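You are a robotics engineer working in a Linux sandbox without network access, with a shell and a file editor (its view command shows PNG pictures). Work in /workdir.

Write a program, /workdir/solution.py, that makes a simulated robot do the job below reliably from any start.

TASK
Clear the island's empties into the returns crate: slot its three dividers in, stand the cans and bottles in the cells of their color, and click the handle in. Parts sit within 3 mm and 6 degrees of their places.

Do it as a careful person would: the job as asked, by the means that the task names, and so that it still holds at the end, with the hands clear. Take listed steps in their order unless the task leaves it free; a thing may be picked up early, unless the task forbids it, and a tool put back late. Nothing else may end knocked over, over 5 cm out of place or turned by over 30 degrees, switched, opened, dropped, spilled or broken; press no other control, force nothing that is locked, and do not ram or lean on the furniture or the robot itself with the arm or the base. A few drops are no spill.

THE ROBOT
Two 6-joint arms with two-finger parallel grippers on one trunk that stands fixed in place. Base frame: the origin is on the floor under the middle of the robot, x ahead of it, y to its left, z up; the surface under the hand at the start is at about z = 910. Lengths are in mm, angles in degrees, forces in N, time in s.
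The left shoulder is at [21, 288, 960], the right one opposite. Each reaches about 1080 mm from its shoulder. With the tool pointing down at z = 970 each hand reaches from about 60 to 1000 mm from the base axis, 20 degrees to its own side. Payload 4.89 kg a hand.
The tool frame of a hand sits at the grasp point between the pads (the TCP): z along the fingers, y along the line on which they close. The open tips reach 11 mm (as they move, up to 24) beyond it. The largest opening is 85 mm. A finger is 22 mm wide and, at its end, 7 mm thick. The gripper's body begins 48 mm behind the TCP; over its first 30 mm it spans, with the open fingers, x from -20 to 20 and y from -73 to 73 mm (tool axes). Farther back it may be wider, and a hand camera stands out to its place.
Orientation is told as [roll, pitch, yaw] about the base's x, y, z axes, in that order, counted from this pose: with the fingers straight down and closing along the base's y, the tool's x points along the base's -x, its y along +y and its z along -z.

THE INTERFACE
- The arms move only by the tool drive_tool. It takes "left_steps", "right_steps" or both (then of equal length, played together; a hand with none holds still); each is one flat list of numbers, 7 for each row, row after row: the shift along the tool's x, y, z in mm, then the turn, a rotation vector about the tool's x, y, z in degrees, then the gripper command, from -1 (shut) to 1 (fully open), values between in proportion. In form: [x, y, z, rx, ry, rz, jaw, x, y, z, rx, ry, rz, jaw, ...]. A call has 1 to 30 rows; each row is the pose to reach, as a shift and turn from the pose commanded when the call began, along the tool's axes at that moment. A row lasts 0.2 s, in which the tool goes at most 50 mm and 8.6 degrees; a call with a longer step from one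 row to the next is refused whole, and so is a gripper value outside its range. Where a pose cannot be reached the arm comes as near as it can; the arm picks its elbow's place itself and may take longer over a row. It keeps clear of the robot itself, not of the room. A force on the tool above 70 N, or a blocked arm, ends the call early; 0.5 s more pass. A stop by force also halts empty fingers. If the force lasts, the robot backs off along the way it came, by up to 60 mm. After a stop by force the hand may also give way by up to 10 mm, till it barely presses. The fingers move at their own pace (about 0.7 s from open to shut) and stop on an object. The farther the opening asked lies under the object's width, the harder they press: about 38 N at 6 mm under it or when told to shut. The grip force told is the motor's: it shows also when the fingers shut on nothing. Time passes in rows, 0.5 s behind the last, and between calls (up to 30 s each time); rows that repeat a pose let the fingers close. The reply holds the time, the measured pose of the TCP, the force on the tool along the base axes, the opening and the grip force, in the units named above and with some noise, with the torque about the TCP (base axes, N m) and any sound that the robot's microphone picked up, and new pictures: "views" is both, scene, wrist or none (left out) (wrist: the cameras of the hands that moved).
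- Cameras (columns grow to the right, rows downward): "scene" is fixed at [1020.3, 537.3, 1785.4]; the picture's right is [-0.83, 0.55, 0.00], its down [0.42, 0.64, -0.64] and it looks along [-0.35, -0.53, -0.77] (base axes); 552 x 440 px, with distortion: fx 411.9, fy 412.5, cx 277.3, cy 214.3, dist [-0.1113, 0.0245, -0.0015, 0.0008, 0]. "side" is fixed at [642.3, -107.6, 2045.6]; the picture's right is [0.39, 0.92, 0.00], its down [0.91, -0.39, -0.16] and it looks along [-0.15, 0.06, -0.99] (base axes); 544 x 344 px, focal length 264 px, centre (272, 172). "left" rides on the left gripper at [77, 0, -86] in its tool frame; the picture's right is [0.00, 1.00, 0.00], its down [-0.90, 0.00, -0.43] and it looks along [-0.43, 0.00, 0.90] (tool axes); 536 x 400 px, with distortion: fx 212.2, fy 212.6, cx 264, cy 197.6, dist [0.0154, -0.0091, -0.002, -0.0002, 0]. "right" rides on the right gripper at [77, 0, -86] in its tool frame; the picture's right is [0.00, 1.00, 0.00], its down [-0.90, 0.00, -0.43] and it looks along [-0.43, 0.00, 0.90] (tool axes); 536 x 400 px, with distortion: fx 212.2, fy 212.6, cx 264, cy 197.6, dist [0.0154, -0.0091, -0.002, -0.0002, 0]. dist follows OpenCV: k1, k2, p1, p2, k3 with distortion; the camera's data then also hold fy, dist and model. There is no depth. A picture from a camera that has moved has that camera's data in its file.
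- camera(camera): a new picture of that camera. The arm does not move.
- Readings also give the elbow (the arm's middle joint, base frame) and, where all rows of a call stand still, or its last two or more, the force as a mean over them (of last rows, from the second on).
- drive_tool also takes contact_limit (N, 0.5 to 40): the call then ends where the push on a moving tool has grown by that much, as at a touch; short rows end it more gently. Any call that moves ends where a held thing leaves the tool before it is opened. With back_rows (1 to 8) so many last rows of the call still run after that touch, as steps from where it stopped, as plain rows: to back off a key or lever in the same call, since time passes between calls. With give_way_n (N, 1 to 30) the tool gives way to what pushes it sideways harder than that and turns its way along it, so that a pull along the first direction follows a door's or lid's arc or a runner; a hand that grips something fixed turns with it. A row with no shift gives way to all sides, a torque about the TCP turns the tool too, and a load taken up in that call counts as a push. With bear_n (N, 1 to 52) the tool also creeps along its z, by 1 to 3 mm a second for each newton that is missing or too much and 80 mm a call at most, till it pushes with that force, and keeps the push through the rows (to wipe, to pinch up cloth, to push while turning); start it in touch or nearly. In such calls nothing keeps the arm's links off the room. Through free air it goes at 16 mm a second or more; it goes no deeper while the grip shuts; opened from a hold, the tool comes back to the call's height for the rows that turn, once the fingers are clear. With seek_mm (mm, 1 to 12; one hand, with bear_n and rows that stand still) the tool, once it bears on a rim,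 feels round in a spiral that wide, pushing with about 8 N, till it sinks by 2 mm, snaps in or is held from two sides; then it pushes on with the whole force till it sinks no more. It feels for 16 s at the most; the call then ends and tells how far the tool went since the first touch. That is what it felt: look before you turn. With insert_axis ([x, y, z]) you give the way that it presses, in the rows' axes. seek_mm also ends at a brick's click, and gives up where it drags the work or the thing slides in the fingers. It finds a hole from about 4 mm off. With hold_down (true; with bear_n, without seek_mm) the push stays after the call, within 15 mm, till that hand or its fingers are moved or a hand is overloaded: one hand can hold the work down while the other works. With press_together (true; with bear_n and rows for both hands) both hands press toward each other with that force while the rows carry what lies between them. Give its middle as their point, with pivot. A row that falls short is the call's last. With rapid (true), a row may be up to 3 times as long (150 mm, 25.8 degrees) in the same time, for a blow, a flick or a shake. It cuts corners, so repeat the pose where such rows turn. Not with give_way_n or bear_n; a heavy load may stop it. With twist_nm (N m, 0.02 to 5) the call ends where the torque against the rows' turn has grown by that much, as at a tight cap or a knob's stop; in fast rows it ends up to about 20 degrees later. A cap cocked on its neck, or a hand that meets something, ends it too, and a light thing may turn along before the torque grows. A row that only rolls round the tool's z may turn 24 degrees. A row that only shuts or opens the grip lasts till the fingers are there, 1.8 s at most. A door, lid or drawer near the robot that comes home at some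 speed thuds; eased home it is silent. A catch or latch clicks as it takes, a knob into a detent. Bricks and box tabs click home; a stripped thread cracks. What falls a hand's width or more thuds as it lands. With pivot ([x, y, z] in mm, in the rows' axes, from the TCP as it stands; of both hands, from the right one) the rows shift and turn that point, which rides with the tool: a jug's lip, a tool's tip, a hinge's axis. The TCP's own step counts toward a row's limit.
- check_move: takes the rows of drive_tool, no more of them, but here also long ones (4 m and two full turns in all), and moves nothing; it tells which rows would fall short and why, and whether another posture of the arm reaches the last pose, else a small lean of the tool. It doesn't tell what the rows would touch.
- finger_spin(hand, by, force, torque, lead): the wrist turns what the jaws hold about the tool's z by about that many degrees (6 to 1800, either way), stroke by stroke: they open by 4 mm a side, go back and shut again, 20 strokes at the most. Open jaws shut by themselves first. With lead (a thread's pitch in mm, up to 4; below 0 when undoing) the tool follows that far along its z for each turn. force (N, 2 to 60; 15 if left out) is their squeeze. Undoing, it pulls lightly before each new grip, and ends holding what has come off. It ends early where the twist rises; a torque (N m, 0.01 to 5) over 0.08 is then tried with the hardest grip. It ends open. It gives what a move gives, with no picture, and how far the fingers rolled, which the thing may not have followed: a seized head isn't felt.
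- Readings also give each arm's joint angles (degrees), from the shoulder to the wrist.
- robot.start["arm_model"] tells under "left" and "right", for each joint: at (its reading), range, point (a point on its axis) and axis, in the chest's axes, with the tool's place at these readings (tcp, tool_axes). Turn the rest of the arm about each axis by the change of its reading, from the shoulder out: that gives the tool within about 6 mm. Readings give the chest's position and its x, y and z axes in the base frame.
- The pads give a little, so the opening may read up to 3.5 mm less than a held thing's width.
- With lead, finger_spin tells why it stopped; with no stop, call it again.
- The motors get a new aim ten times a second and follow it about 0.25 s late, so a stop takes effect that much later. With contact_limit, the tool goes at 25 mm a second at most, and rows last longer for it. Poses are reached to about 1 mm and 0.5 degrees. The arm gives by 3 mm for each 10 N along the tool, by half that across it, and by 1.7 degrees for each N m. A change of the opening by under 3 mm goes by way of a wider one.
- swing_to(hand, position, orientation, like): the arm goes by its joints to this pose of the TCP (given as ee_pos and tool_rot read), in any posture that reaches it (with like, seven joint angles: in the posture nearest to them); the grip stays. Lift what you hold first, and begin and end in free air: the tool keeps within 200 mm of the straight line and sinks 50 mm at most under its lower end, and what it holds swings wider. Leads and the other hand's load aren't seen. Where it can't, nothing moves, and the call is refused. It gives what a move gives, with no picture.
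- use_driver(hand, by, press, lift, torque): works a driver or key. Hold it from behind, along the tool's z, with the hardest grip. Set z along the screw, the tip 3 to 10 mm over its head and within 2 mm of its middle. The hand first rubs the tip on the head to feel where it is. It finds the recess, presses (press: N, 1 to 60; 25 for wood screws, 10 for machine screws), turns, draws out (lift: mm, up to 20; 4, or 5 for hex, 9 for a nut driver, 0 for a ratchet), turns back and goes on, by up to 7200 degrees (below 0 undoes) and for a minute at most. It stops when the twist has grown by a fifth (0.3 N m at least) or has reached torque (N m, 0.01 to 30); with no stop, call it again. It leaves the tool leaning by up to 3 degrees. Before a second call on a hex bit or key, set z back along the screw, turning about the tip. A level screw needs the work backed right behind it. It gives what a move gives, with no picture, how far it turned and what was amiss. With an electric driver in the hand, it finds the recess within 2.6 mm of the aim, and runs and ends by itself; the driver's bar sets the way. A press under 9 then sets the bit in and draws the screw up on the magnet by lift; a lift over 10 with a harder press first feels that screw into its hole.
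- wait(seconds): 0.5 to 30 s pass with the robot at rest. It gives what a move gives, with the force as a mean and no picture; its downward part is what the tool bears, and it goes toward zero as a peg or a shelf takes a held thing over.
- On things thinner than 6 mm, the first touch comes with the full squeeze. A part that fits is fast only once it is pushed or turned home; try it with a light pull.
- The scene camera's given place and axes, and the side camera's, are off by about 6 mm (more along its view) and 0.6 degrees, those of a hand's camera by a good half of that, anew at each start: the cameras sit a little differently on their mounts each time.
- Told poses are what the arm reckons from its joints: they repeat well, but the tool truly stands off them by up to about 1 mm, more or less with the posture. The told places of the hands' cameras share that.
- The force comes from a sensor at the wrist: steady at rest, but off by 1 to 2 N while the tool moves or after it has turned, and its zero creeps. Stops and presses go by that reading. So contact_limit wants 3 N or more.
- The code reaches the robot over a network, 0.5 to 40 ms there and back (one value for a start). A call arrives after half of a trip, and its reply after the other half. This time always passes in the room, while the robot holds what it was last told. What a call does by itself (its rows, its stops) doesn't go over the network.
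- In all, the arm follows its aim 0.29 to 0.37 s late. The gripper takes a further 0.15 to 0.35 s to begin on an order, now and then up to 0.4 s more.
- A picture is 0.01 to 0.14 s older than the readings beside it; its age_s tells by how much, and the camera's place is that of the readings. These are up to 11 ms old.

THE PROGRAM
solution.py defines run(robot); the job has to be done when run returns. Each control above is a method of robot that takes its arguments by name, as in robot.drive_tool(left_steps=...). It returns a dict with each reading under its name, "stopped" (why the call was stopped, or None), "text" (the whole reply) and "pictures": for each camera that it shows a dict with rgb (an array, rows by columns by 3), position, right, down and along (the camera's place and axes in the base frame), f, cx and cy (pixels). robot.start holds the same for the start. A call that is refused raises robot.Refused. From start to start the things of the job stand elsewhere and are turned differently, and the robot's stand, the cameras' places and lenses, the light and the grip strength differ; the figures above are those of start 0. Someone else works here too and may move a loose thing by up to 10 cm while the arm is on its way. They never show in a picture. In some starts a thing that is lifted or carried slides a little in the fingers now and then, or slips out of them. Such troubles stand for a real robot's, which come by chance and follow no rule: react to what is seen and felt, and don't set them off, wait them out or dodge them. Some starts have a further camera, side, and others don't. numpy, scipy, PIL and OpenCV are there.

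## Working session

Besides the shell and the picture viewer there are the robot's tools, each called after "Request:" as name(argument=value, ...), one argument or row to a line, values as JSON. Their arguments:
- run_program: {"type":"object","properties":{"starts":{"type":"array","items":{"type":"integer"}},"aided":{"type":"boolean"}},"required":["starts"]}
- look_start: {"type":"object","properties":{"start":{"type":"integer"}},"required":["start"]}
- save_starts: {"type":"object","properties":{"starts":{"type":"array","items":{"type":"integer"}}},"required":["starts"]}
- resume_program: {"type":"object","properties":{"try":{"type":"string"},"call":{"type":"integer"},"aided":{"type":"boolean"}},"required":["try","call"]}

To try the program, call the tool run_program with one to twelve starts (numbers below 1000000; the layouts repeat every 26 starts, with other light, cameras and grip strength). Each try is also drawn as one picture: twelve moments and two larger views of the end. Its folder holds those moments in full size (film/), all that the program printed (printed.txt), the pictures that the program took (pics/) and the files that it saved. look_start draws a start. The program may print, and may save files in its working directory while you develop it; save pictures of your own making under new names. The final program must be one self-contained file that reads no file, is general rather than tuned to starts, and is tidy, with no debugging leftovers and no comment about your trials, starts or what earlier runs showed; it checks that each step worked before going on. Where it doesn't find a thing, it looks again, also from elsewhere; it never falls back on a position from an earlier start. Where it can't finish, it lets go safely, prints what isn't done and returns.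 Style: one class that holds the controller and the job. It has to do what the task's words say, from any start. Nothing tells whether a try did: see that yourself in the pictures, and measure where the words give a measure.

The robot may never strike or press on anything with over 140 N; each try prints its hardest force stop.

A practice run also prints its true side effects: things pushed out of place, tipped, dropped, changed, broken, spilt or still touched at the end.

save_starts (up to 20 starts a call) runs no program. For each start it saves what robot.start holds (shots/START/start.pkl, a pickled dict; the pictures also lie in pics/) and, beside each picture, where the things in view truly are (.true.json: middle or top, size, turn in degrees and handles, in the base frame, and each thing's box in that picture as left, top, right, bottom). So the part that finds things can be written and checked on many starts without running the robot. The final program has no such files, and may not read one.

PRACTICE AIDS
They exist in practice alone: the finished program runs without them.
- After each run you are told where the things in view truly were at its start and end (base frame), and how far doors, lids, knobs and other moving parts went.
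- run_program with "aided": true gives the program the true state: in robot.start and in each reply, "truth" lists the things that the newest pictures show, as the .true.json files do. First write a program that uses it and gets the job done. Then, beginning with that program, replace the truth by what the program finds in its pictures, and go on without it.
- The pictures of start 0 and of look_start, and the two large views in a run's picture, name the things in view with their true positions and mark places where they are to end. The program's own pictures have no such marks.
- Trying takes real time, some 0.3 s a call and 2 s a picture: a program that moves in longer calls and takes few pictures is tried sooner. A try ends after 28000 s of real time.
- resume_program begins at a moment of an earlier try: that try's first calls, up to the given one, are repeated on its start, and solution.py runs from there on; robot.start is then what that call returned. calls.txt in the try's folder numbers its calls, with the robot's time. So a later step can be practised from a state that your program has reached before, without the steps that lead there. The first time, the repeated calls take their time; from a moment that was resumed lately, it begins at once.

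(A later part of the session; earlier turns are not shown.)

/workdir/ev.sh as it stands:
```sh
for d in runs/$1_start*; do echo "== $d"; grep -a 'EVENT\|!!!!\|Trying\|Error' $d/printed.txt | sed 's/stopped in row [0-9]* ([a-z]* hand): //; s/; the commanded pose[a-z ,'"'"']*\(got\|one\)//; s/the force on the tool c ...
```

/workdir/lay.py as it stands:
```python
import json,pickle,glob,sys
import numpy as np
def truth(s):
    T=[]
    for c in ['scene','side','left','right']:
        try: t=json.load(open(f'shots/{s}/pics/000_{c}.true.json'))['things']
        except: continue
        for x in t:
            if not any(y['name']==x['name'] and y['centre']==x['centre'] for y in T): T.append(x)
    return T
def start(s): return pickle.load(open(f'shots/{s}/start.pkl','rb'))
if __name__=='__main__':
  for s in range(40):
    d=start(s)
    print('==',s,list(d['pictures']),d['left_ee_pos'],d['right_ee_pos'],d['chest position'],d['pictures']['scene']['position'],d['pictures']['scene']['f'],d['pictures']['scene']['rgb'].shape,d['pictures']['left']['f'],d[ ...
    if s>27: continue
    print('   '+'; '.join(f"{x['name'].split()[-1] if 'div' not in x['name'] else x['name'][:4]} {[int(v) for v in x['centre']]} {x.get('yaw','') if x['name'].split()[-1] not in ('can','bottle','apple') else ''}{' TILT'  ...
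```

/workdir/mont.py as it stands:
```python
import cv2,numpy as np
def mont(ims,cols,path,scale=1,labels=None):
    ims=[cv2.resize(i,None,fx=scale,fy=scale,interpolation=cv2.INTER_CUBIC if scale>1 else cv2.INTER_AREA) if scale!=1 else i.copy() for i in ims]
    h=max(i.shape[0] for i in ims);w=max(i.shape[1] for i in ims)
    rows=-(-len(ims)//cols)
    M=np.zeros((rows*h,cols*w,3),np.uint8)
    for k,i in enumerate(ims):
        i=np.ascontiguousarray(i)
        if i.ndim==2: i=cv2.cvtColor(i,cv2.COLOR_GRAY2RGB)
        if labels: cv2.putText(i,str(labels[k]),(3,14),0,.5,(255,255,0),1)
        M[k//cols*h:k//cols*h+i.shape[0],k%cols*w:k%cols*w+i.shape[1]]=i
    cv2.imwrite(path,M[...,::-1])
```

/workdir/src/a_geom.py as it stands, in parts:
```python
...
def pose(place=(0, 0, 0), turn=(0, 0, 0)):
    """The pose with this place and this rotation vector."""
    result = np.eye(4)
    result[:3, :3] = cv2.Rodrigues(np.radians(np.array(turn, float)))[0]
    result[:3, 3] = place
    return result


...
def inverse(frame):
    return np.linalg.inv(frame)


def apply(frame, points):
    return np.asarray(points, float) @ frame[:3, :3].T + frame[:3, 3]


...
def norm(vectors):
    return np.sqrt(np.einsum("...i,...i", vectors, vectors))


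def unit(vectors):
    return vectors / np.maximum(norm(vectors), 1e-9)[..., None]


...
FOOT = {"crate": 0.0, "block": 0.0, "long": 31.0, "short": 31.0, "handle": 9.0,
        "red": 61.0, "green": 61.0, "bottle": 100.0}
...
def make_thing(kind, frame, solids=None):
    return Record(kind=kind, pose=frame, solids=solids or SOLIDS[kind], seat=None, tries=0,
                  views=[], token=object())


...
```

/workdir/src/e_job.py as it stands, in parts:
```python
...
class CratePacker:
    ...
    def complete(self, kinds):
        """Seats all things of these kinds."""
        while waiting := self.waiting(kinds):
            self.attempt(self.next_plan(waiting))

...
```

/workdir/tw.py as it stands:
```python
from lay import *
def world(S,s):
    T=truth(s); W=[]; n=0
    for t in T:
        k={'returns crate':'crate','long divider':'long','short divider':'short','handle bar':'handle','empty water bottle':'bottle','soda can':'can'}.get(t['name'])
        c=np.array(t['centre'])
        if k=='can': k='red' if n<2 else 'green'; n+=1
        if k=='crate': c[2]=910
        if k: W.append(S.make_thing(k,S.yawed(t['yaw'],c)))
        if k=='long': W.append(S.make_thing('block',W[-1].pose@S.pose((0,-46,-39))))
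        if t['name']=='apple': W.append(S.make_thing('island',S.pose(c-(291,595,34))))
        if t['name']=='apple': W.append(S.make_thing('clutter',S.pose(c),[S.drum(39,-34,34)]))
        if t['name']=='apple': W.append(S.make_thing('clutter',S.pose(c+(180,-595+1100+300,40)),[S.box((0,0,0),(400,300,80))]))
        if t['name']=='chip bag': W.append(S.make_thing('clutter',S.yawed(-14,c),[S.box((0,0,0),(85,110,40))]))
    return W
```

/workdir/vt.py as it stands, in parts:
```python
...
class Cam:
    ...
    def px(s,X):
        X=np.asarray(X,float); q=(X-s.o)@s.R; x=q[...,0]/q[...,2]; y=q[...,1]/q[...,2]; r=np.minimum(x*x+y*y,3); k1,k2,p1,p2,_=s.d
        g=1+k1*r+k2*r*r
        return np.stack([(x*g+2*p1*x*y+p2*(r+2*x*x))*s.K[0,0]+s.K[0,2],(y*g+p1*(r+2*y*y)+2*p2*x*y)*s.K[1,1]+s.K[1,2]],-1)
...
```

Request:
run_program(
  starts=[2,10,13,15,45,48,49,35,34,68,20,24],
  aided=true,
)

```text
start 2: the program ran to its end; ended at 590 s after 247 calls; force stops 0; side effects: none; picture: runs/009_start2/film.png
truly, at the start (base frame, mm): returns crate middle [633.0, 205.0, 1018.0], turned 94.0 degrees; long divider middle [592.0, -175.0, 949.0], turned 102.0 degrees; short divider middle [660.0, -161.0, 949.0], turned 102.0 degrees; short divider middle [626.0, -168.0, 949.0], turned 102.0 degrees; soda can middle [813.0, 160.0, 971.0], turned -148.0 degrees; soda can middle [925.0, 192.0, 971.0], turned -90.0 degrees; soda can middle [550.0, 17.0, 971.0], turned -12.0 degrees; soda can middle [700.0, 545.0, 971.0], turned -53.0 degrees; empty water bottle middle [259.0, 132.0, 1010.0], turned 131.0 degrees; empty water bottle middle [386.0, -51.0, 1010.0], turned 121.0 degrees; handle bar middle [822.0, -69.0, 919.0], turned 57.0 degrees;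 bottle cap middle [386.0, -51.0, 1108.0], turned 121.0 degrees; bottle cap middle [259.0, 132.0, 1108.0], turned 131.0 degrees; apple middle [461.0, 191.0, 944.0], turned 120.0 degrees; chip bag middle [455.0, 375.0, 945.0]; slotted block middle [637.0, -166.0, 922.0], turned 102.0 degrees
truly, at the end (base frame, mm): returns crate middle [633.0, 205.0, 1018.0], turned 94.0 degrees; long divider middle [633.0, 205.0, 950.0], turned 94.0 degrees; short divider middle [635.0, 165.0, 950.0], turned -176.0 degrees; short divider middle [630.0, 245.0, 950.0], turned -176.0 degrees; soda can middle [599.0, 123.0, 980.0], turned -176.0 degrees; soda can middle [678.0, 129.0, 980.0], turned 170.0 degrees; soda can middle [672.0, 207.0, 980.0], turned 79.0 degrees; soda can middle [594.0, 203.0, 980.0], turned -131.0 degrees; empty water bottle middle [587.0, 281.0, 1019.0], turned -161.0 degrees; empty water bottle middle [667.0, 287.0, 1019.0], turned 94.0 degrees; handle bar middle [633.0, 205.0, 1116.0], turned 94.0 degrees; bottle cap middle [587.0, 281.0, 1117.0], turned -161.0 degrees; bottle cap middle [667.0, 287.0, 1117.0], turned 94.0 degrees
truly, parts that move: tongs arm turns from 0 (shut) to 8 (open) degrees: -0 at the start, -0 to -0 on the way, -0 at the end

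start 10: the program ran to its end; ended at 667 s after 283 calls; force stops 0; side effects: none; picture: runs/009_start10/film.png
truly, at the start (base frame, mm): returns crate middle [769.0, 212.0, 1018.0], turned 170.0 degrees; long divider middle [596.0, -100.0, 949.0], turned 76.0 degrees; short divider middle [665.0, -116.0, 949.0], turned 76.0 degrees; short divider middle [630.0, -108.0, 949.0], turned 76.0 degrees; soda can middle [920.0, -72.0, 971.0], turned -67.0 degrees; soda can middle [770.0, 399.0, 971.0], turned -140.0 degrees; soda can middle [448.0, -127.0, 971.0], turned -126.0 degrees; soda can middle [468.0, 549.0, 971.0], turned -4.0 degrees; empty water bottle middle [303.0, 131.0, 1010.0], turned -95.0 degrees; empty water bottle middle [562.0, 118.0, 1010.0], turned -179.0 degrees; handle bar middle [696.0, -124.0, 927.0], turned 76.0 degrees; bottle cap middle [562.0, 118.0, 1108.0], turned -179.0 degrees; bottle cap middle [303.0, 131.0, 1108.0], turned -95.0 degrees; apple middle [461.0, 191.0, 944.0], turned 120.0 degrees; chip bag middle [455.0, 375.0, 945.0]; slotted block middle [642.0, -111.0, 922.0], turned 76.0 degrees
truly, at the end (base frame, mm): returns crate middle [770.0, 211.0, 1018.0], turned 170.0 degrees; long divider middle [770.0, 211.0, 950.0], turned 170.0 degrees; short divider middle [731.0, 218.0, 950.0], turned 80.0 degrees; short divider middle [808.0, 204.0, 950.0], turned 80.0 degrees; soda can middle [855.0, 234.0, 980.0], turned 100.0 degrees; soda can middle [841.0, 159.0, 980.0], turned 67.0 degrees; soda can middle [777.0, 251.0, 980.0], turned -145.0 degrees; soda can middle [763.0, 172.0, 980.0], turned -25.0 degrees; empty water bottle middle [699.0, 263.0, 1019.0], turned 20.0 degrees; empty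 water bottle middle [686.0, 185.0, 1019.0], turned -70.0 degrees; handle bar middle [770.0, 211.0, 1116.0], turned 170.0 degrees
truly, parts that move: tongs arm turns from 0 (shut) to 8 (open) degrees: -0 at the start, -0 to -0 on the way, -0 at the end

start 13: the program ran to its end; ended at 625 s after 268 calls; force stops 0; side effects: none; picture: runs/009_start13/film.png
truly, at the start (base frame, mm): returns crate middle [630.0, 236.0, 1018.0], turned 96.0 degrees; long divider middle [568.0, -70.0, 949.0], turned 85.0 degrees; short divider middle [638.0, -77.0, 949.0], turned 85.0 degrees; short divider middle [603.0, -73.0, 949.0], turned 85.0 degrees; soda can middle [854.0, 274.0, 971.0], turned 74.0 degrees; soda can middle [906.0, 415.0, 971.0], turned -4.0 degrees; soda can middle [265.0, 275.0, 971.0], turned 17.0 degrees; soda can middle [678.0, 496.0, 971.0], turned -66.0 degrees; empty water bottle middle [316.0, 153.0, 1010.0], turned 153.0 degrees; empty water bottle middle [462.0, -66.0, 1010.0], turned -14.0 degrees; handle bar middle [811.0, -60.0, 919.0], turned -100.0 degrees; bottle cap middle [462.0, -66.0, 1108.0], turned -14.0 degrees; bottle cap middle [316.0, 153.0, 1108.0], turned 153.0 degrees; apple middle [461.0, 241.0, 944.0], turned 120.0 degrees; chip bag middle [455.0, 425.0, 945.0]; slotted block middle [614.0, -75.0, 922.0], turned 85.0 degrees
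truly, at the end (base frame, mm): returns crate middle [630.0, 236.0, 1018.0], turned 96.0 degrees; long divider middle [630.0, 236.0, 950.0], turned 96.0 degrees; short divider middle [634.0, 197.0, 950.0], turned -174.0 degrees; short divider middle [626.0, 276.0, 950.0], turned -174.0 degrees; soda can middle [677.0, 162.0, 980.0], turned 6.0 degrees; soda can middle [599.0, 154.0, 980.0], turned -97.0 degrees; soda can middle [669.0, 241.0, 980.0], turned -99.0 degrees; soda can middle [594.0, 234.0, 980.0], turned -144.0 degrees; empty water bottle middle [661.0, 318.0, 1019.0], turned 96.0 degrees; empty water bottle middle [583.0, 311.0, 1019.0], turned -129.0 degrees; handle bar middle [630.0, 236.0, 1116.0], turned -84.0 degrees; bottle cap middle [583.0, 311.0, 1117.0], turned -129.0 degrees; bottle cap middle [661.0, 318.0, 1117.0], turned 96.0 degrees
truly, parts that move: tongs arm turns from 0 (shut) to 8 (open) degrees: -0 at the start, -0 to -0 on the way, -0 at the end

start 15: the program ran to its end; ended at 653 s after 253 calls; force stops 0; side effects: none; picture: runs/009_start15/film.png
truly, at the start (base frame, mm): returns crate middle [639.0, 211.0, 1018.0], turned 85.0 degrees; long divider middle [581.0, -64.0, 949.0], turned 118.0 degrees; short divider middle [642.0, -31.0, 949.0], turned 118.0 degrees; short divider middle [612.0, -47.0, 949.0], turned 118.0 degrees; soda can middle [841.0, 279.0, 971.0], turned -46.0 degrees; soda can middle [658.0, 494.0, 971.0], turned -95.0 degrees; soda can middle [455.0, 117.0, 971.0], turned 163.0 degrees; soda can middle [633.0, 639.0, 971.0], turned -180.0 degrees; empty water bottle middle [243.0, 243.0, 1010.0], turned 7.0 degrees; empty water bottle middle [823.0, 108.0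, 1010.0], turned 81.0 degrees; handle bar middle [924.0, -2.0, 919.0], turned -94.0 degrees; chip bag middle [455.0, 425.0, 945.0]; apple middle [461.0, 241.0, 944.0], turned 120.0 degrees; bottle cap middle [823.0, 108.0, 1108.0], turned 81.0 degrees; slotted block middle [622.0, -42.0, 922.0], turned 118.0 degrees; bottle cap middle [243.0, 243.0, 1108.0], turned 7.0 degrees
truly, at the end (base frame, mm): returns crate middle [639.0, 211.0, 1018.0], turned 85.0 degrees; long divider middle [639.0, 210.0, 950.0], turned -95.0 degrees; short divider middle [635.0, 172.0, 950.0], turned -5.0 degrees; short divider middle [643.0, 250.0, 950.0], turned 175.0 degrees; soda can middle [592.0, 135.0, 980.0], turned -140.0 degrees; soda can middle [671.0, 129.0, 980.0], turned 115.0 degrees; soda can middle [679.0, 206.0, 980.0], turned 70.0 degrees; soda can middle [599.0, 214.0, 980.0], turned 100.0 degrees; empty water bottle middle [686.0, 287.0, 1019.0], turned 115.0 degrees; empty water bottle middle [608.0, 292.0, 1019.0], turned 160.0 degrees; handle bar middle [639.0, 211.0, 1116.0], turned -95.0 degrees; bottle cap middle [608.0, 292.0, 1117.0], turned 160.0 degrees
truly, parts that move: tongs arm turns from 0 (shut) to 8 (open) degrees: -0 at the start, -0 to -0 on the way, -0 at the end

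start 45: the program ran to its end; ended at 4 s after 2 calls; force stops 0; side effects: none; picture: runs/009_start45/film.png
truly, at the start (base frame, mm): returns crate middle [1061.0, 258.0, 1018.0], turned 137.0 degrees; long divider middle [782.0, -89.0, 949.0], turned 73.0 degrees; short divider middle [849.0, -110.0, 949.0], turned 73.0 degrees; short divider middle [816.0, -100.0, 949.0], turned 73.0 degrees; soda can middle [759.0, 404.0, 971.0], turned 83.0 degrees; soda can middle [733.0, 283.0, 971.0], turned -73.0 degrees; soda can middle [592.0, 79.0, 971.0], turned 58.0 degrees; soda can middle [851.0, 513.0, 971.0], turned 128.0 degrees; empty water bottle middle [742.0, 88.0, 1010.0], turned 149.0 degrees; empty water bottle middle [399.0, 127.0, 1010.0], turned -8.0 degrees; handle bar middle [880.0, -119.0, 927.0], turned 73.0 degrees; bottle cap middle [399.0, 127.0, 1108.0], turned -8.0 degrees; apple middle [611.0, 242.0, 944.0], turned 120.0 degrees; bottle cap middle [742.0, 88.0, 1108.0], turned 149.0 degrees; chip bag middle [605.0, 425.0, 945.0]
truly, at the end (base frame, mm): returns crate middle [1061.0, 258.0, 1018.0], turned 137.0 degrees; long divider middle [782.0, -89.0, 949.0], turned 73.0 degrees; short divider middle [849.0, -110.0, 949.0], turned 73.0 degrees; short divider middle [816.0, -100.0, 949.0], turned 73.0 degrees; soda can middle [759.0, 404.0, 971.0], turned 83.0 degrees; soda can middle [733.0, 283.0, 971.0], turned -73.0 degrees; soda can middle [592.0, 79.0, 971.0], turned 58.0 degrees; soda can middle [851.0, 513.0, 971.0], turned 128.0 degrees; empty water bottle middle [742.0, 88.0, 1010.0], turned 149.0 degrees; empty water bottle middle [399.0, 127.0, 1010.0], turned -8.0 degrees; handle bar middle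 [880.0, -119.0, 927.0], turned 73.0 degrees; bottle cap middle [399.0, 127.0, 1108.0], turned -8.0 degrees

start 48: the program ran to its end; ended at 629 s after 243 calls; force stops 0; side effects: red can is still touched; picture: runs/009_start48/film.png
truly, at the start (base frame, mm): returns crate middle [783.0, 52.0, 1018.0], turned 6.0 degrees; long divider middle [789.0, -245.0, 949.0], turned 84.0 degrees; short divider middle [858.0, -252.0, 949.0], turned 84.0 degrees; short divider middle [824.0, -249.0, 949.0], turned 84.0 degrees; soda can middle [992.0, -156.0, 971.0], turned 21.0 degrees; soda can middle [723.0, 262.0, 971.0], turned -122.0 degrees; soda can middle [681.0, -298.0, 971.0], turned -157.0 degrees; soda can middle [701.0, 431.0, 971.0], turned 51.0 degrees; empty water bottle middle [379.0, -188.0, 1010.0], turned 134.0 degrees; empty water bottle middle [622.0, -175.0, 1010.0], turned -42.0 degrees; handle bar middle [890.0, -256.0, 927.0], turned 84.0 degrees; bottle cap middle [379.0, -188.0, 1108.0], turned 134.0 degrees; bottle cap middle [622.0, -175.0, 1108.0], turned -42.0 degrees; apple middle [561.0, 42.0, 944.0], turned 120.0 degrees; chip bag middle [555.0, 225.0, 945.0]
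truly, at the end (base frame, mm): returns crate middle [783.0, 52.0, 1018.0], turned 6.0 degrees; long divider middle [783.0, 52.0, 950.0], turned -174.0 degrees; short divider middle [744.0, 48.0, 950.0], turned 96.0 degrees; short divider middle [822.0, 56.0, 950.0], turned 96.0 degrees; soda can middle [702.0, 79.0, 1061.0], turned 104.0 degrees; soda can middle [711.0, 5.0, 980.0], turned 96.0 degrees; soda can middle [778.0, 92.0, 980.0], turned -160.0 degrees; soda can middle [788.0, 12.0, 980.0], turned 126.0 degrees; empty water bottle middle [865.0, 21.0, 1019.0], turned -129.0 degrees; empty water bottle middle [622.0, -175.0, 1010.0], turned -42.0 degrees; handle bar middle [890.0, -256.0, 927.0], turned 84.0 degrees; bottle cap middle [865.0, 21.0, 1117.0], turned -129.0 degrees; apple middle [561.0, 42.0, 944.0], turned 120.0 degrees; chip bag middle [555.0, 225.0, 945.0]; bottle cap middle [622.0, -175.0, 1108.0], turned -42.0 degrees; slotted block middle [835.0, -250.0, 922.0], turned 84.0 degrees
truly, parts that move: tongs arm turns from 0 (shut) to 8 (open) degrees: -0 at the start, -0 to -0 on the way, -0 at the end

start 49: the program ran to its end; ended at 669 s after 273 calls; force stops 0; side effects: none; picture: runs/009_start49/film.png
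truly, at the start (base frame, mm): returns crate middle [680.0, 171.0, 1018.0], turned 93.0 degrees; long divider middle [693.0, -154.0, 949.0], turned 88.0 degrees; short divider middle [763.0, -156.0, 949.0], turned 88.0 degrees; short divider middle [728.0, -155.0, 949.0], turned 88.0 degrees; soda can middle [941.0, -99.0, 971.0], turned -13.0 degrees; soda can middle [764.0, 393.0, 971.0], turned -47.0 degrees; soda can middle [380.0, -17.0, 971.0], turned 116.0 degrees; soda can middle [838.0, 139.0, 971.0], turned -23.0 degrees; empty water bottle middle [559.0, -78.0, 1010.0], turned 90.0 degrees; empty water bottle middle [554.0, -274.0, 1010.0], turned -148.0 degrees; handle bar middle [373.0, -105.0, 919.0], turned 177.0 degrees; bottle cap middle [554.0, -274.0, 1108.0], turned -148.0 degrees; bottle cap middle [559.0, -78.0, 1108.0], turned 90.0 degrees; apple middle [511.0, 141.0, 944.0], turned 120.0 degrees; slotted block middle [740.0, -155.0, 922.0], turned 88.0 degrees; chip bag middle [505.0, 325.0, 945.0]
truly, at the end (base frame, mm): returns crate middle [680.0, 171.0, 1018.0], turned 93.0 degrees; long divider middle [680.0, 171.0, 950.0], turned -87.0 degrees; short divider middle [678.0, 211.0, 950.0], turned -177.0 degrees; short divider middle [682.0, 132.0, 950.0], turned -177.0 degrees; soda can middle [723.0, 95.0, 980.0], turned -11.0 degrees; soda can middle [644.0, 89.0, 980.0], turned -87.0 degrees; soda can middle [719.0, 172.0, 980.0], turned 78.0 degrees; soda can middle [639.0, 169.0, 980.0], turned 43.0 degrees; empty water bottle middle [716.0, 253.0, 1019.0], turned -57.0 degrees; empty water bottle middle [636.0, 247.0, 1019.0], turned 3.0 degrees; handle bar middle [680.0, 171.0, 1116.0], turned -87.0 degrees; bottle cap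 middle [636.0, 247.0, 1117.0], turned 3.0 degrees

start 35: the program ran to its end; ended at 703 s after 249 calls; force stops 0; side effects: none; picture: runs/009_start35/film.png
truly, at the start (base frame, mm): returns crate middle [797.0, 28.0, 1018.0], turned 69.0 degrees; long divider middle [645.0, -305.0, 949.0], turned 115.0 degrees; short divider middle [708.0, -276.0, 949.0], turned 115.0 degrees; short divider middle [676.0, -290.0, 949.0], turned 115.0 degrees; soda can middle [954.0, 233.0, 971.0], turned -16.0 degrees; soda can middle [846.0, 420.0, 971.0], turned 157.0 degrees; soda can middle [463.0, -158.0, 971.0], turned 79.0 degrees; soda can middle [675.0, 237.0, 971.0], turned -82.0 degrees; empty water bottle middle [427.0, 17.0, 1010.0], turned -25.0 degrees; empty water bottle middle [586.0, -75.0, 1010.0], turned -131.0 degrees; handle bar middle [894.0, -345.0, 919.0], turned 112.0 degrees; bottle cap middle [427.0, 17.0, 1108.0], turned -25.0 degrees; bottle cap middle [586.0, -75.0, 1108.0], turned -131.0 degrees; apple middle [561.0, 41.0, 944.0], turned 120.0 degrees; slotted block middle [687.0, -286.0, 922.0], turned 115.0 degrees; chip bag middle [555.0, 225.0, 945.0]
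truly, at the end (base frame, mm): returns crate middle [797.0, 28.0, 1018.0], turned 69.0 degrees; long divider middle [797.0, 28.0, 950.0], turned -111.0 degrees; short divider middle [782.0, -9.0, 950.0], turned 159.0 degrees; short divider middle [811.0, 65.0, 950.0], turned 159.0 degrees; soda can middle [805.0, -59.0, 980.0], turned -66.0 degrees; soda can middle [732.0, -32.0, 980.0], turned 113.0 degrees; soda can middle [833.0, 13.0, 980.0], turned 129.0 degrees; soda can middle [760.0, 42.0, 980.0], turned 54.0 degrees; empty water bottle middle [861.0, 89.0, 1019.0], turned 129.0 degrees; empty water bottle middle [789.0, 116.0, 1019.0], turned -156.0 degrees; handle bar middle [797.0, 28.0, 1116.0], turned -111.0 degrees
truly, parts that move: tongs arm turns from 0 (shut) to 8 (open) degrees: -0 at the start, -0 to -0 on the way, -0 at the end

start 34: the program ran to its end; ended at 708 s after 274 calls; force stops 0; side effects: none; picture: runs/009_start34/film.png
truly, at the start (base frame, mm): returns crate middle [748.0, 80.0, 1018.0], turned 90.0 degrees; long divider middle [754.0, -267.0, 949.0], turned 96.0 degrees; short divider middle [824.0, -259.0, 949.0], turned 96.0 degrees; short divider middle [789.0, -263.0, 949.0], turned 96.0 degrees; soda can middle [670.0, 288.0, 971.0], turned 75.0 degrees; soda can middle [908.0, 184.0, 971.0], turned -16.0 degrees; soda can middle [636.0, -115.0, 971.0], turned -102.0 degrees; soda can middle [807.0, 421.0, 971.0], turned 177.0 degrees; empty water bottle middle [633.0, -252.0, 1010.0], turned -87.0 degrees; empty water bottle middle [451.0, -105.0, 1010.0], turned 48.0 degrees; handle bar middle [989.0, -15.0, 919.0], turned -172.0 degrees; bottle cap middle [633.0, -252.0, 1108.0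], turned -87.0 degrees; bottle cap middle [451.0, -105.0, 1108.0], turned 48.0 degrees; chip bag middle [555.0, 275.0, 945.0]; apple middle [561.0, 91.0, 944.0], turned 120.0 degrees
truly, at the end (base frame, mm): returns crate middle [748.0, 80.0, 1018.0], turned 90.0 degrees; long divider middle [749.0, 80.0, 950.0], turned 90.0 degrees; short divider middle [749.0, 120.0, 950.0], turned -180.0 degrees; short divider middle [748.0, 41.0, 950.0], turned 180.0 degrees; soda can middle [788.0, 0.0, 980.0], turned 0.0 degrees; soda can middle [710.0, 1.0, 980.0], turned -51.0 degrees; soda can middle [710.0, 80.0, 980.0], turned -15.0 degrees; soda can middle [787.0, 79.0, 980.0], turned 149.0 degrees; empty water bottle middle [709.0, 161.0, 1019.0], turned 30.0 degrees; empty water bottle middle [788.0, 157.0, 1019.0], turned 120.0 degrees; handle bar middle [748.0, 80.0, 1116.0], turned 90.0 degrees
truly, parts that move: tongs arm turns from 0 (shut) to 8 (open) degrees: -0 at the start, -0 to -0 on the way, -0 at the end

start 68: the program ran to its end; ended at 797 s after 348 calls; force stops 1, the hardest at 70 N; side effects: none; picture: runs/009_start68/film.png
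truly, at the start (base frame, mm): returns crate middle [721.0, 63.0, 1018.0], turned 83.0 degrees; long divider middle [696.0, -201.0, 949.0], turned 81.0 degrees; short divider middle [765.0, -211.0, 949.0], turned 81.0 degrees; short divider middle [731.0, -206.0, 949.0], turned 81.0 degrees; soda can middle [888.0, 268.0, 971.0], turned 67.0 degrees; soda can middle [763.0, 410.0, 971.0], turned -33.0 degrees; soda can middle [445.0, -127.0, 971.0], turned -116.0 degrees; soda can middle [688.0, 527.0, 971.0], turned 178.0 degrees; empty water bottle middle [310.0, 104.0, 1010.0], turned -124.0 degrees; empty water bottle middle [539.0, -29.0, 1010.0], turned -172.0 degrees; handle bar middle [936.0, -102.0, 919.0], turned -63.0 degrees; bottle cap middle [539.0, -29.0, 1108.0], turned -172.0 degrees; bottle cap middle [310.0, 104.0, 1108.0], turned -124.0 degrees; chip bag middle [505.0, 275.0, 945.0]; apple middle [511.0, 92.0, 944.0], turned 120.0 degrees
truly, at the end (base frame, mm): returns crate middle [721.0, 63.0, 1018.0], turned 83.0 degrees; long divider middle [721.0, 64.0, 950.0], turned 83.0 degrees; short divider middle [726.0, 102.0, 950.0], turned 173.0 degrees; short divider middle [717.0, 24.0, 950.0], turned 173.0 degrees; soda can middle [752.0, -21.0, 980.0], turned 7.0 degrees; soda can middle [673.0, -10.0, 980.0], turned -67.0 degrees; soda can middle [763.0, 57.0, 980.0], turned 9.0 degrees; soda can middle [683.0, 67.0, 980.0], turned 110.0 degrees; empty water bottle middle [770.0, 137.0, 1019.0], turned 113.0 degrees; empty water bottle middle [691.0, 145.0, 1019.0], turned -141.0 degrees; handle bar middle [721.0, 63.0, 1116.0], turned 83.0 degrees
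truly, parts that move: tongs arm turns from 0 (shut) to 8 (open) degrees: -0 at the start, -0 to -0 on the way, -0 at the end

start 20: the program ran to its end; ended at 278 s after 119 calls; force stops 0; side effects: crate short1 is still touched; picture: runs/009_start20/film.png
truly, at the start (base frame, mm): returns crate middle [727.0, 99.0, 1018.0], turned 95.0 degrees; long divider middle [732.0, -209.0, 949.0], turned 87.0 degrees; short divider middle [802.0, -212.0, 949.0], turned 87.0 degrees; short divider middle [767.0, -210.0, 949.0], turned 87.0 degrees; soda can middle [982.0, -160.0, 971.0], turned 128.0 degrees; soda can middle [972.0, 384.0, 971.0], turned -60.0 degrees; soda can middle [568.0, -37.0, 971.0], turned 179.0 degrees; soda can middle [851.0, 328.0, 971.0], turned 127.0 degrees; empty water bottle middle [436.0, 207.0, 1010.0], turned -90.0 degrees; empty water bottle middle [639.0, -128.0, 1010.0], turned 118.0 degrees; handle bar middle [834.0, -213.0, 927.0], turned 87.0 degrees; bottle cap middle [436.0, 207.0, 1108.0], turned -90.0 degrees; bottle cap middle [639.0, -128.0, 1108.0], turned 118.0 degrees; apple middle [561.0, 141.0, 944.0], turned 120.0 degrees; chip bag middle [555.0, 325.0, 945.0]; slotted block middle [778.0, -211.0, 922.0], turned 87.0 degrees
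truly, at the end (base frame, mm): returns crate middle [727.0, 99.0, 1018.0], turned 95.0 degrees; long divider middle [727.0, 98.0, 950.0], turned 95.0 degrees; short divider middle [724.0, 138.0, 950.0], turned 5.0 degrees; short divider middle [728.0, 59.0, 1026.0], turned 5.0 degrees; soda can middle [982.0, -160.0, 971.0], turned 128.0 degrees; soda can middle [972.0, 384.0, 971.0], turned -60.0 degrees; soda can middle [568.0, -37.0, 971.0], turned 179.0 degrees; soda can middle [851.0, 328.0, 971.0], turned 127.0 degrees; empty water bottle middle [436.0, 207.0, 1010.0], turned -90.0 degrees; empty water bottle middle [639.0, -128.0, 1010.0], turned 118.0 degrees; handle bar middle [834.0, -213.0, 927.0], turned 87.0 degrees; apple middle [561.0, 141.0, 944.0], turned 120.0 degrees; bottle cap middle [639.0, -128.0, 1108.0], turned 118.0 degrees; bottle cap middle [436.0, 207.0, 1108.0], turned -90.0 degrees; slotted block middle [778.0, -211.0, 922.0], turned 87.0 degrees; chip bag middle [555.0, 325.0, 945.0]

start 24: the program ran to its end; ended at 691 s after 275 calls; force stops 0; side effects: none; picture: runs/009_start24/film.png
truly, at the start (base frame, mm): returns crate middle [666.0, 137.0, 1018.0], turned 90.0 degrees; long divider middle [730.0, -232.0, 949.0], turned 115.0 degrees; short divider middle [794.0, -203.0, 949.0], turned 115.0 degrees; short divider middle [762.0, -217.0, 949.0], turned 115.0 degrees; soda can middle [897.0, 36.0, 971.0], turned -72.0 degrees; soda can middle [875.0, 271.0, 971.0], turned 0.0 degrees; soda can middle [493.0, -165.0, 971.0], turned -164.0 degrees; soda can middle [560.0, 461.0, 971.0], turned -66.0 degrees; empty water bottle middle [359.0, 149.0, 1010.0], turned 172.0 degrees; empty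 water bottle middle [605.0, -121.0, 1010.0], turned -61.0 degrees; handle bar middle [823.0, -189.0, 927.0], turned 115.0 degrees; bottle cap middle [359.0, 149.0, 1108.0], turned 172.0 degrees; bottle cap middle [605.0, -121.0, 1108.0], turned -61.0 degrees; apple middle [511.0, 141.0, 944.0], turned 120.0 degrees; chip bag middle [505.0, 325.0, 945.0]; slotted block middle [772.0, -212.0, 922.0], turned 115.0 degrees
truly, at the end (base frame, mm): returns crate middle [666.0, 137.0, 1018.0], turned 90.0 degrees; long divider middle [666.0, 136.0, 950.0], turned -90.0 degrees; short divider middle [665.0, 176.0, 950.0], turned -180.0 degrees; short divider middle [666.0, 97.0, 950.0], turned 0.0 degrees; soda can middle [705.0, 59.0, 980.0], turned -30.0 degrees; soda can middle [627.0, 58.0, 980.0], turned -135.0 degrees; soda can middle [706.0, 135.0, 980.0], turned -15.0 degrees; soda can middle [627.0, 136.0, 980.0], turned -119.0 degrees; empty water bottle middle [705.0, 214.0, 1019.0], turned 105.0 degrees; empty water bottle middle [625.0, 215.0, 1019.0], turned 91.0 degrees; handle bar middle [666.0, 137.0, 1116.0], turned -90.0 degrees; bottle cap middle [625.0, 215.0, 1117.0], turned 91.0 degrees
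truly, parts that move: tongs arm turns from 0 (shut) to 8 (open) degrees: -0 at the start, -0 to -0 on the way, -0 at the end
```

```bash
cd /workdir; bash ev.sh 009 9 | grep -v 'None snap'
```

```text
== runs/009_start10
   t164.6 l hover EVENT the held thing left the tool None   err [ -49.9 -302.7  -30.5] at [ 687.5  -42.5 1021. ] F [-0.1, -0.2, 0.1] gap 0.0 22.9
Trying again: the left hand didn't arrive: the held thing left the tool.
   recover short off [-27.2   3.2 -45.7] 0.1 tilt 0 !!!! 
   hover gap 63.6 5.5 red off [-0.2  0.3 -4.3] -0.0 tilt 1 !!!! 
== runs/009_start13
   t126.0 l hover EVENT touch None   err [ 0.6 -0.3  6.7] at [630.5 237.1 982.1] F [0.4, -0.1, 0.7] gap 4.9 31.4
   hover gap 63.7 7.8 green off [-0.4 -0.6 -5.8] 0.0 tilt 5 !!!! 
   done green off [ 1.7 -4.5  0. ] 0.0 tilt 0 !!!! 
   t568.4 r hover EVENT the held thing left the tool None   err [  74.  -126.6  -16.7] at [ 705.3   96.6 1155.4] F [1.3, -1.6, -0.6] gap 0.0 27.0
Trying again: the right hand didn't arrive: the held thing left the tool.
   recover handle off [  91.1   55.1 -217.4] -3.8 tilt 0 !!!! 
== runs/009_start15
   t634.0 r hover EVENT touch None   err [-0.8 -0.4  9.7] at [ 636.9  195.3 1145.1] F [-0.4, 0.2, 1.3] gap 12.1 41.0
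   t637.0 r hover EVENT touch None   err [-0.6 -0.2 15.7] at [ 637.1  195.5 1145.1] F [-1.2, -0.7, 1.1] gap 12.1 40.4
RuntimeError: the right hand didn't arrive: it fell short
== runs/009_start2
== runs/009_start20
   t234.6 r hover EVENT touch None   err [-0.   0.4 38.4] at [ 688.6   56.4 1013.9] F [0.1, 0.6, -0.1] gap 4.8 26.8
   t243.5 r hover EVENT touch None   err [-0.4  0.3 23.5] at [690.4  56.4 999. ] F [-0.2, -0.1, -0.1] gap 4.8 27.4
   hover gap 4.8 27.6 short off [1.3 0.1 8.1] -0.2 tilt 10 !!!! 
   hover gap 4.8 27.5 short off [-0.2 -0.7  0.4] -0.2 tilt 10 !!!! 
   t254.6 r hover EVENT touch None   err [ 0.1  0.6 30.5] at [687.2  56.3 997.9] F [-0.2, 1.2, 1.1] gap 4.8 27.6
   hover gap 4.8 27.6 short off [-0.9  0.1  0.7] -0.2 tilt 11 !!!! {'name': 'short divider', 'centre': [730.0, 60.0, 1026.0], 'size': [151.0, 5.0, 62.0], 'yaw': 5.0, 'til
   t263.4 r hover EVENT touch None   err [ 0.7  0.2 31. ] at [691.6  56.2 998.4] F [-0.5, 0.2, 0.8] gap 4.8 27.2
   hover gap 4.8 27.6 short off [-0.9 -0.1  0.9] -0.2 tilt 11 !!!! {'name': 'short divider', 'centre': [731.0, 60.0, 1026.0], 'size': [151.0, 5.0, 62.0], 'yaw': 5.0, 'til
   t272.2 r hover EVENT touch None   err [ 0.4 -0.1 30.1] at [686.1  55.5 997.5] F [2.2, 0.4, 1.3] gap 4.8 27.4
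== runs/009_start24
== runs/009_start34
   near red off [34.7 93.2  0. ] -0.0 tilt 0 !!!! 
Trying again: the red can isn't where it was.
   hover gap 12.5 33.0 handle off [ 0.3  0.6 -1.6] -1.3 tilt 7 !!!! 
   t650.6 r hover EVENT touch None   err [ 0.1 -0.1  2.5] at [ 630.1 -251.3  948.7] F [0.4, 0.8, 0.7] gap 12.5 33.0
== runs/009_start35
== runs/009_start45
RuntimeError: the right hand has no free way
== runs/009_start48
   hover gap 63.6 4.9 green off [ 0.1 -0.4 -7.8] -0.0 tilt 1 !!!! 
   t577.7 r hover EVENT touch None   err [-0.2  0.2 25.9] at [ 700.1   83.2 1042.9] F [0.4, 1.5, 0.0] gap 64.8 7.9
   t587.2 r hover EVENT touch None   err [-0.8 -0.3 26. ] at [ 699.5   82.7 1043. ] F [-1.2, -0.5, 1.4] gap 64.8 8.1
   t596.6 r hover EVENT touch None   err [ 0.3  0.4 26.3] at [ 700.    89.1 1043.3] F [0.4, -0.4, 0.9] gap 64.8 7.3
   hover gap 64.8 7.5 red off [ 0.8 -0.3  0.8] -0.0 tilt 3 !!!! 
   t605.9 r hover EVENT touch None   err [-0.9 -0.1 25.7] at [ 705.    83.5 1042.7] F [0.0, 0.1, 0.8] gap 64.8 6.8
   t614.7 r hover EVENT touch None   err [ 0.5  0.3 39.2] at [ 695.2   82.7 1056.2] F [-0.2, -1.2, -0.2] gap 64.0 6.1
   hover gap 64.0 6.9 red off [ 0.3 -0.2  3.7] -0.0 tilt 6 !!!! 
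   t623.7 r hover EVENT touch None   err [ 0.6 -0.2 29.8] at [ 701.8   77.3 1043.1] F [0.3, 0.0, 0.3] gap 64.0 6.2
== runs/009_start49
   hover gap 4.8 33.2 short off [ 0.9 -0.1 -2.4] -0.1 tilt 3 !!!! 
   hover gap 4.8 32.7 short off [ 0.8  0.2 -4. ] 0.0 tilt 4 !!!! 
== runs/009_start68
   hover gap 4.9 29.1 long off [-1.1 -0.1 -7.1] 0.0 tilt 0 !!!! 
   hover gap 4.9 30.0 short off [-0.   0.4 -4.9] 0.0 tilt 4 !!!! 
   hover gap 63.5 7.0 red off [-0.6 -0.3 -4.6] -0.0 tilt 1 !!!! 
   t601.9 r near EVENT the force on the tool passed its limit at 70 N (the readings are from after the stop) None   err [-0.1 -0.7  5.4] at [ 926.2 -107.6  948.8] F [-2.2
Trying again: the fingers missed the handle.
   recover handle off [0.5 5.4 0. ] 1.0 tilt 0 !!!! 
   t629.7 r hover EVENT the held thing left the tool None   err [151.5 285.   -3. ] at [ 931.5 -105.   977.7] F [-0.2, -0.1, -0.3] gap 0.0 22.6
Trying again: the right hand didn't arrive: the held thing left the tool.
   recover handle off [ -0.5   7.9 -34. ] -1.6 tilt 0 !!!! 
```

```bash
cd /workdir
grep -ah "snap\|before click" runs/009*/printed.txt | cut -c1-130; grep -a -A22 EXC runs/009_start15/printed.txt | grep -a File; cat > t2.py <<'EOF'
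import types,re
from tw import *
from mont import mont
np.set_printoptions(suppress=True,precision=1,linewidth=200)
S=types.ModuleType('S'); exec(open('src/a_geom.py').read()+open('src/b_plan.py').read(),S.__dict__)
A=pickle.load(open('runs/009_start48/pics.pkl','rb')); p=[p for p in A if p['tag']=='hover'][-6]; P=p['now']
T=S.pose(P['right_ee_pos']); T[:3,:3]=S.Rotation.from_euler('xyz',P['right_tool_rot'],degrees=True).as_matrix(); T=T@S.DOWN
print(P['t'],P['right_ee_pos'],P['right_tool_rot'],P['right_joint angles']); T[2,3]=1043
W=[S.make_thing(k,f) for k,f,_ in p['world'] if k!='clutter']
print(S.apply(S.inverse(T)@W[0].pose,[[x,y,217] for x in(-116,-124) for y in(-18,18)]))
print([(t.kind,S.apply(S.inverse(T),t.pose[:3,3]+(0,0,S.FOOT[t.kind]))) for t in W if t.kind in S.ROUND])
mont([p['rgb'],A[-3]['rgb'],A[-1]['rgb']],3,'v/a.png',1.2)
EOF
python t2.py
```

```text
   before click 1.285663121574089 [-0.2, -0.1, 2.6]
   t647.0 l hover EVENT None snap   err [-1.   0.1  6.4] at [ 764.6  212.7 1135.4] F [-0.7, 1.4, 11.3] gap 12.0 31.8
   before click 1.3063838648931778 [0.2, 0.0, 2.3]
   t602.1 r hover EVENT None snap   err [ 0.3 -0.4  6.1] at [ 631.6  222.8 1136.2] F [2.8, -0.1, 11.6] gap 11.9 33.4
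   before click 9.65333871535995 [-0.4, 0.2, 1.3]
   t644.3 r hover EVENT None snap   err [ 1.1  0.1 -0.3] at [ 638.8  195.8 1135.1] F [0.3, 0.4, -0.2] gap 24.8 0.0
   before click 1.1249464697659732 [-0.5, 0.1, 1.4]
   t566.5 r hover EVENT None snap   err [0.1 0.4 6.2] at [ 633.8  195.4 1136.5] F [1.0, 2.5, 11.3] gap 11.9 37.5
   t667.2 r hover EVENT None snap   err [-0.1  0.5  0.6] at [ 665.9  127.5 1136.9] F [-0.9, 1.1, 2.2] gap 12.0 37.8
   before click 0.6249464697659732 [-0.9, 1.1, 2.2]
   before click 0.7697839479183131 [0.4, 0.1, 1.6]
   t688.1 l hover EVENT None snap   err [-0.1  0.1  6. ] at [ 747.9   86.9 1135.9] F [1.0, -0.4, 13.5] gap 12.2 32.4
   t680.4 r hover EVENT None snap   err [0.3 0.  0.3] at [ 793.7   18.7 1136.6] F [1.4, 0.6, 2.6] gap 12.0 36.3
   before click 0.32494646976579133 [1.4, 0.6, 2.6]
   t647.7 l hover EVENT None snap   err [0.3 0.1 0.9] at [ 680.7  164.3 1136.8] F [0.4, -0.2, 1.5] gap 12.0 35.9
   before click 0.8697839479182221 [0.4, -0.2, 1.5]
   before click 0.712312720126647 [0.6, 0.7, 2.9]
   t773.6 r hover EVENT None snap   err [-0.3 -0.1  5.7] at [ 720.    55.9 1139.8] F [0.7, 0.2, 9.4] gap 11.9 32.5
  File "solution.py", line 1042, in run
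  File "solution.py", line 955, in work
  File "solution.py", line 1023, in check_stage
  File "solution.py", line 771, in look_at
  File "solution.py", line 735, in go_to_first
  File "solution.py", line 744, in park
  File "solution.py", line 730, in move
572.6 [700.0, 82.7, 1096.5] [0.1, 0.2, -128.9] [28.7, 49.5, 0.0, 25.5, 75.2, 90.0, 157.6]
[[-66.1  14.6 -84.2]
 [-40.6 -10.9 -84.2]
 [-71.8   8.9 -84.2]
 [-46.3 -16.5 -84.2]]
[('red', array([  0.4,   0.2, -77.5])), ('red', array([-53.6,  57.4,   1.9])), ('green', array([56.2, 54.9,  2.3])), ('green', array([  0.2, 112.9,   2.2])), ('bottle', array([ 55.9, 167.3, -75.5])), ('bottle', array([-249.3,  101.2,  -67.7]))]
```

View /workdir/v/a.png

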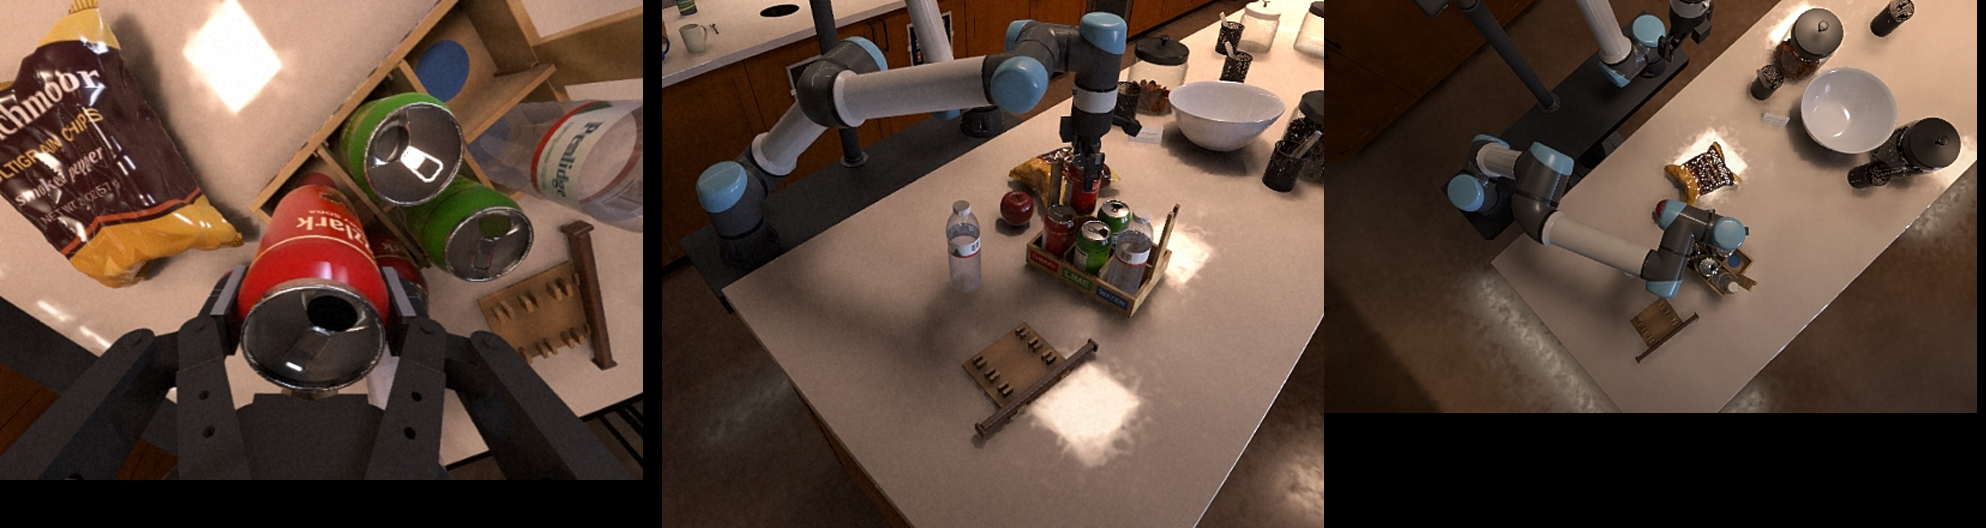

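```bash
cd /workdir && cat > t2.py <<'EOF'
import types,re,glob
from tw import *
from vt import Cam,mont
import cv2
S=types.ModuleType('S'); exec(open('src/a_geom.py').read()+open('src/b_plan.py').read(),S.__dict__)
C=[]
for f in glob.glob('runs/00[89]*/pics.pkl'):
  for p in pickle.load(open(f,'rb')):
    for h in S.HANDS:
        if p['cam']==h: continue
        P=p['now']; T=S.pose(P[h+'_ee_pos']); T[:3,:3]=S.Rotation.from_euler('xyz',P[h+'_tool_rot'],degrees=True).as_matrix(); T=T@S.DOWN
        c=Cam(p); X=S.apply(T,[0,0,-90]); u=c.px(X); e=S.apply(S.inverse(T),c.o)-(0,0,-90)
        if (X-c.o)@c.R[:,2]>100 and 40<u[0]<500 and 40<u[1]<(200 if p['cam'] in S.HANDS else 300) and abs(S.unit(e)[1])>.7: C.append((p['f']/S.norm(e)*abs(S.unit(e)[1])**3,c,T,S.unit(e)))
C.sort(key=lambda a:-a[0]); ims=[]
for q,c,T,e in C[:12:2]:
    k=5; u=c.px(S.apply(T,[0,0,-90])); o=(u-55).astype(int).clip(0)
    im=cv2.resize((255*(c.rgb[o[1]:o[1]+110,o[0]:o[0]+110]/255)**.5).astype('u1'),None,fx=k,fy=k,interpolation=cv2.INTER_CUBIC)
    for x in range(-60,121,20):
        for z in range(-160,1,20): cv2.circle(im,tuple(((c.px(S.apply(T,[x,0,z]))-o+.5)*k).astype(int)),2,(255,0,0) if x==0 or z==-80 else (255,255,0),-1)
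    ims.append(im); print(e.round(2))
mont(ims,3,'v/a.png')
EOF
python t2.py
```

```text
[-0.16  0.92 -0.36]
[ 0.06  0.82 -0.57]
[-0.17 -0.87 -0.46]
[ 0.3  -0.82 -0.48]
[ 0.5  -0.78 -0.38]
[-0.51 -0.74 -0.43]
```

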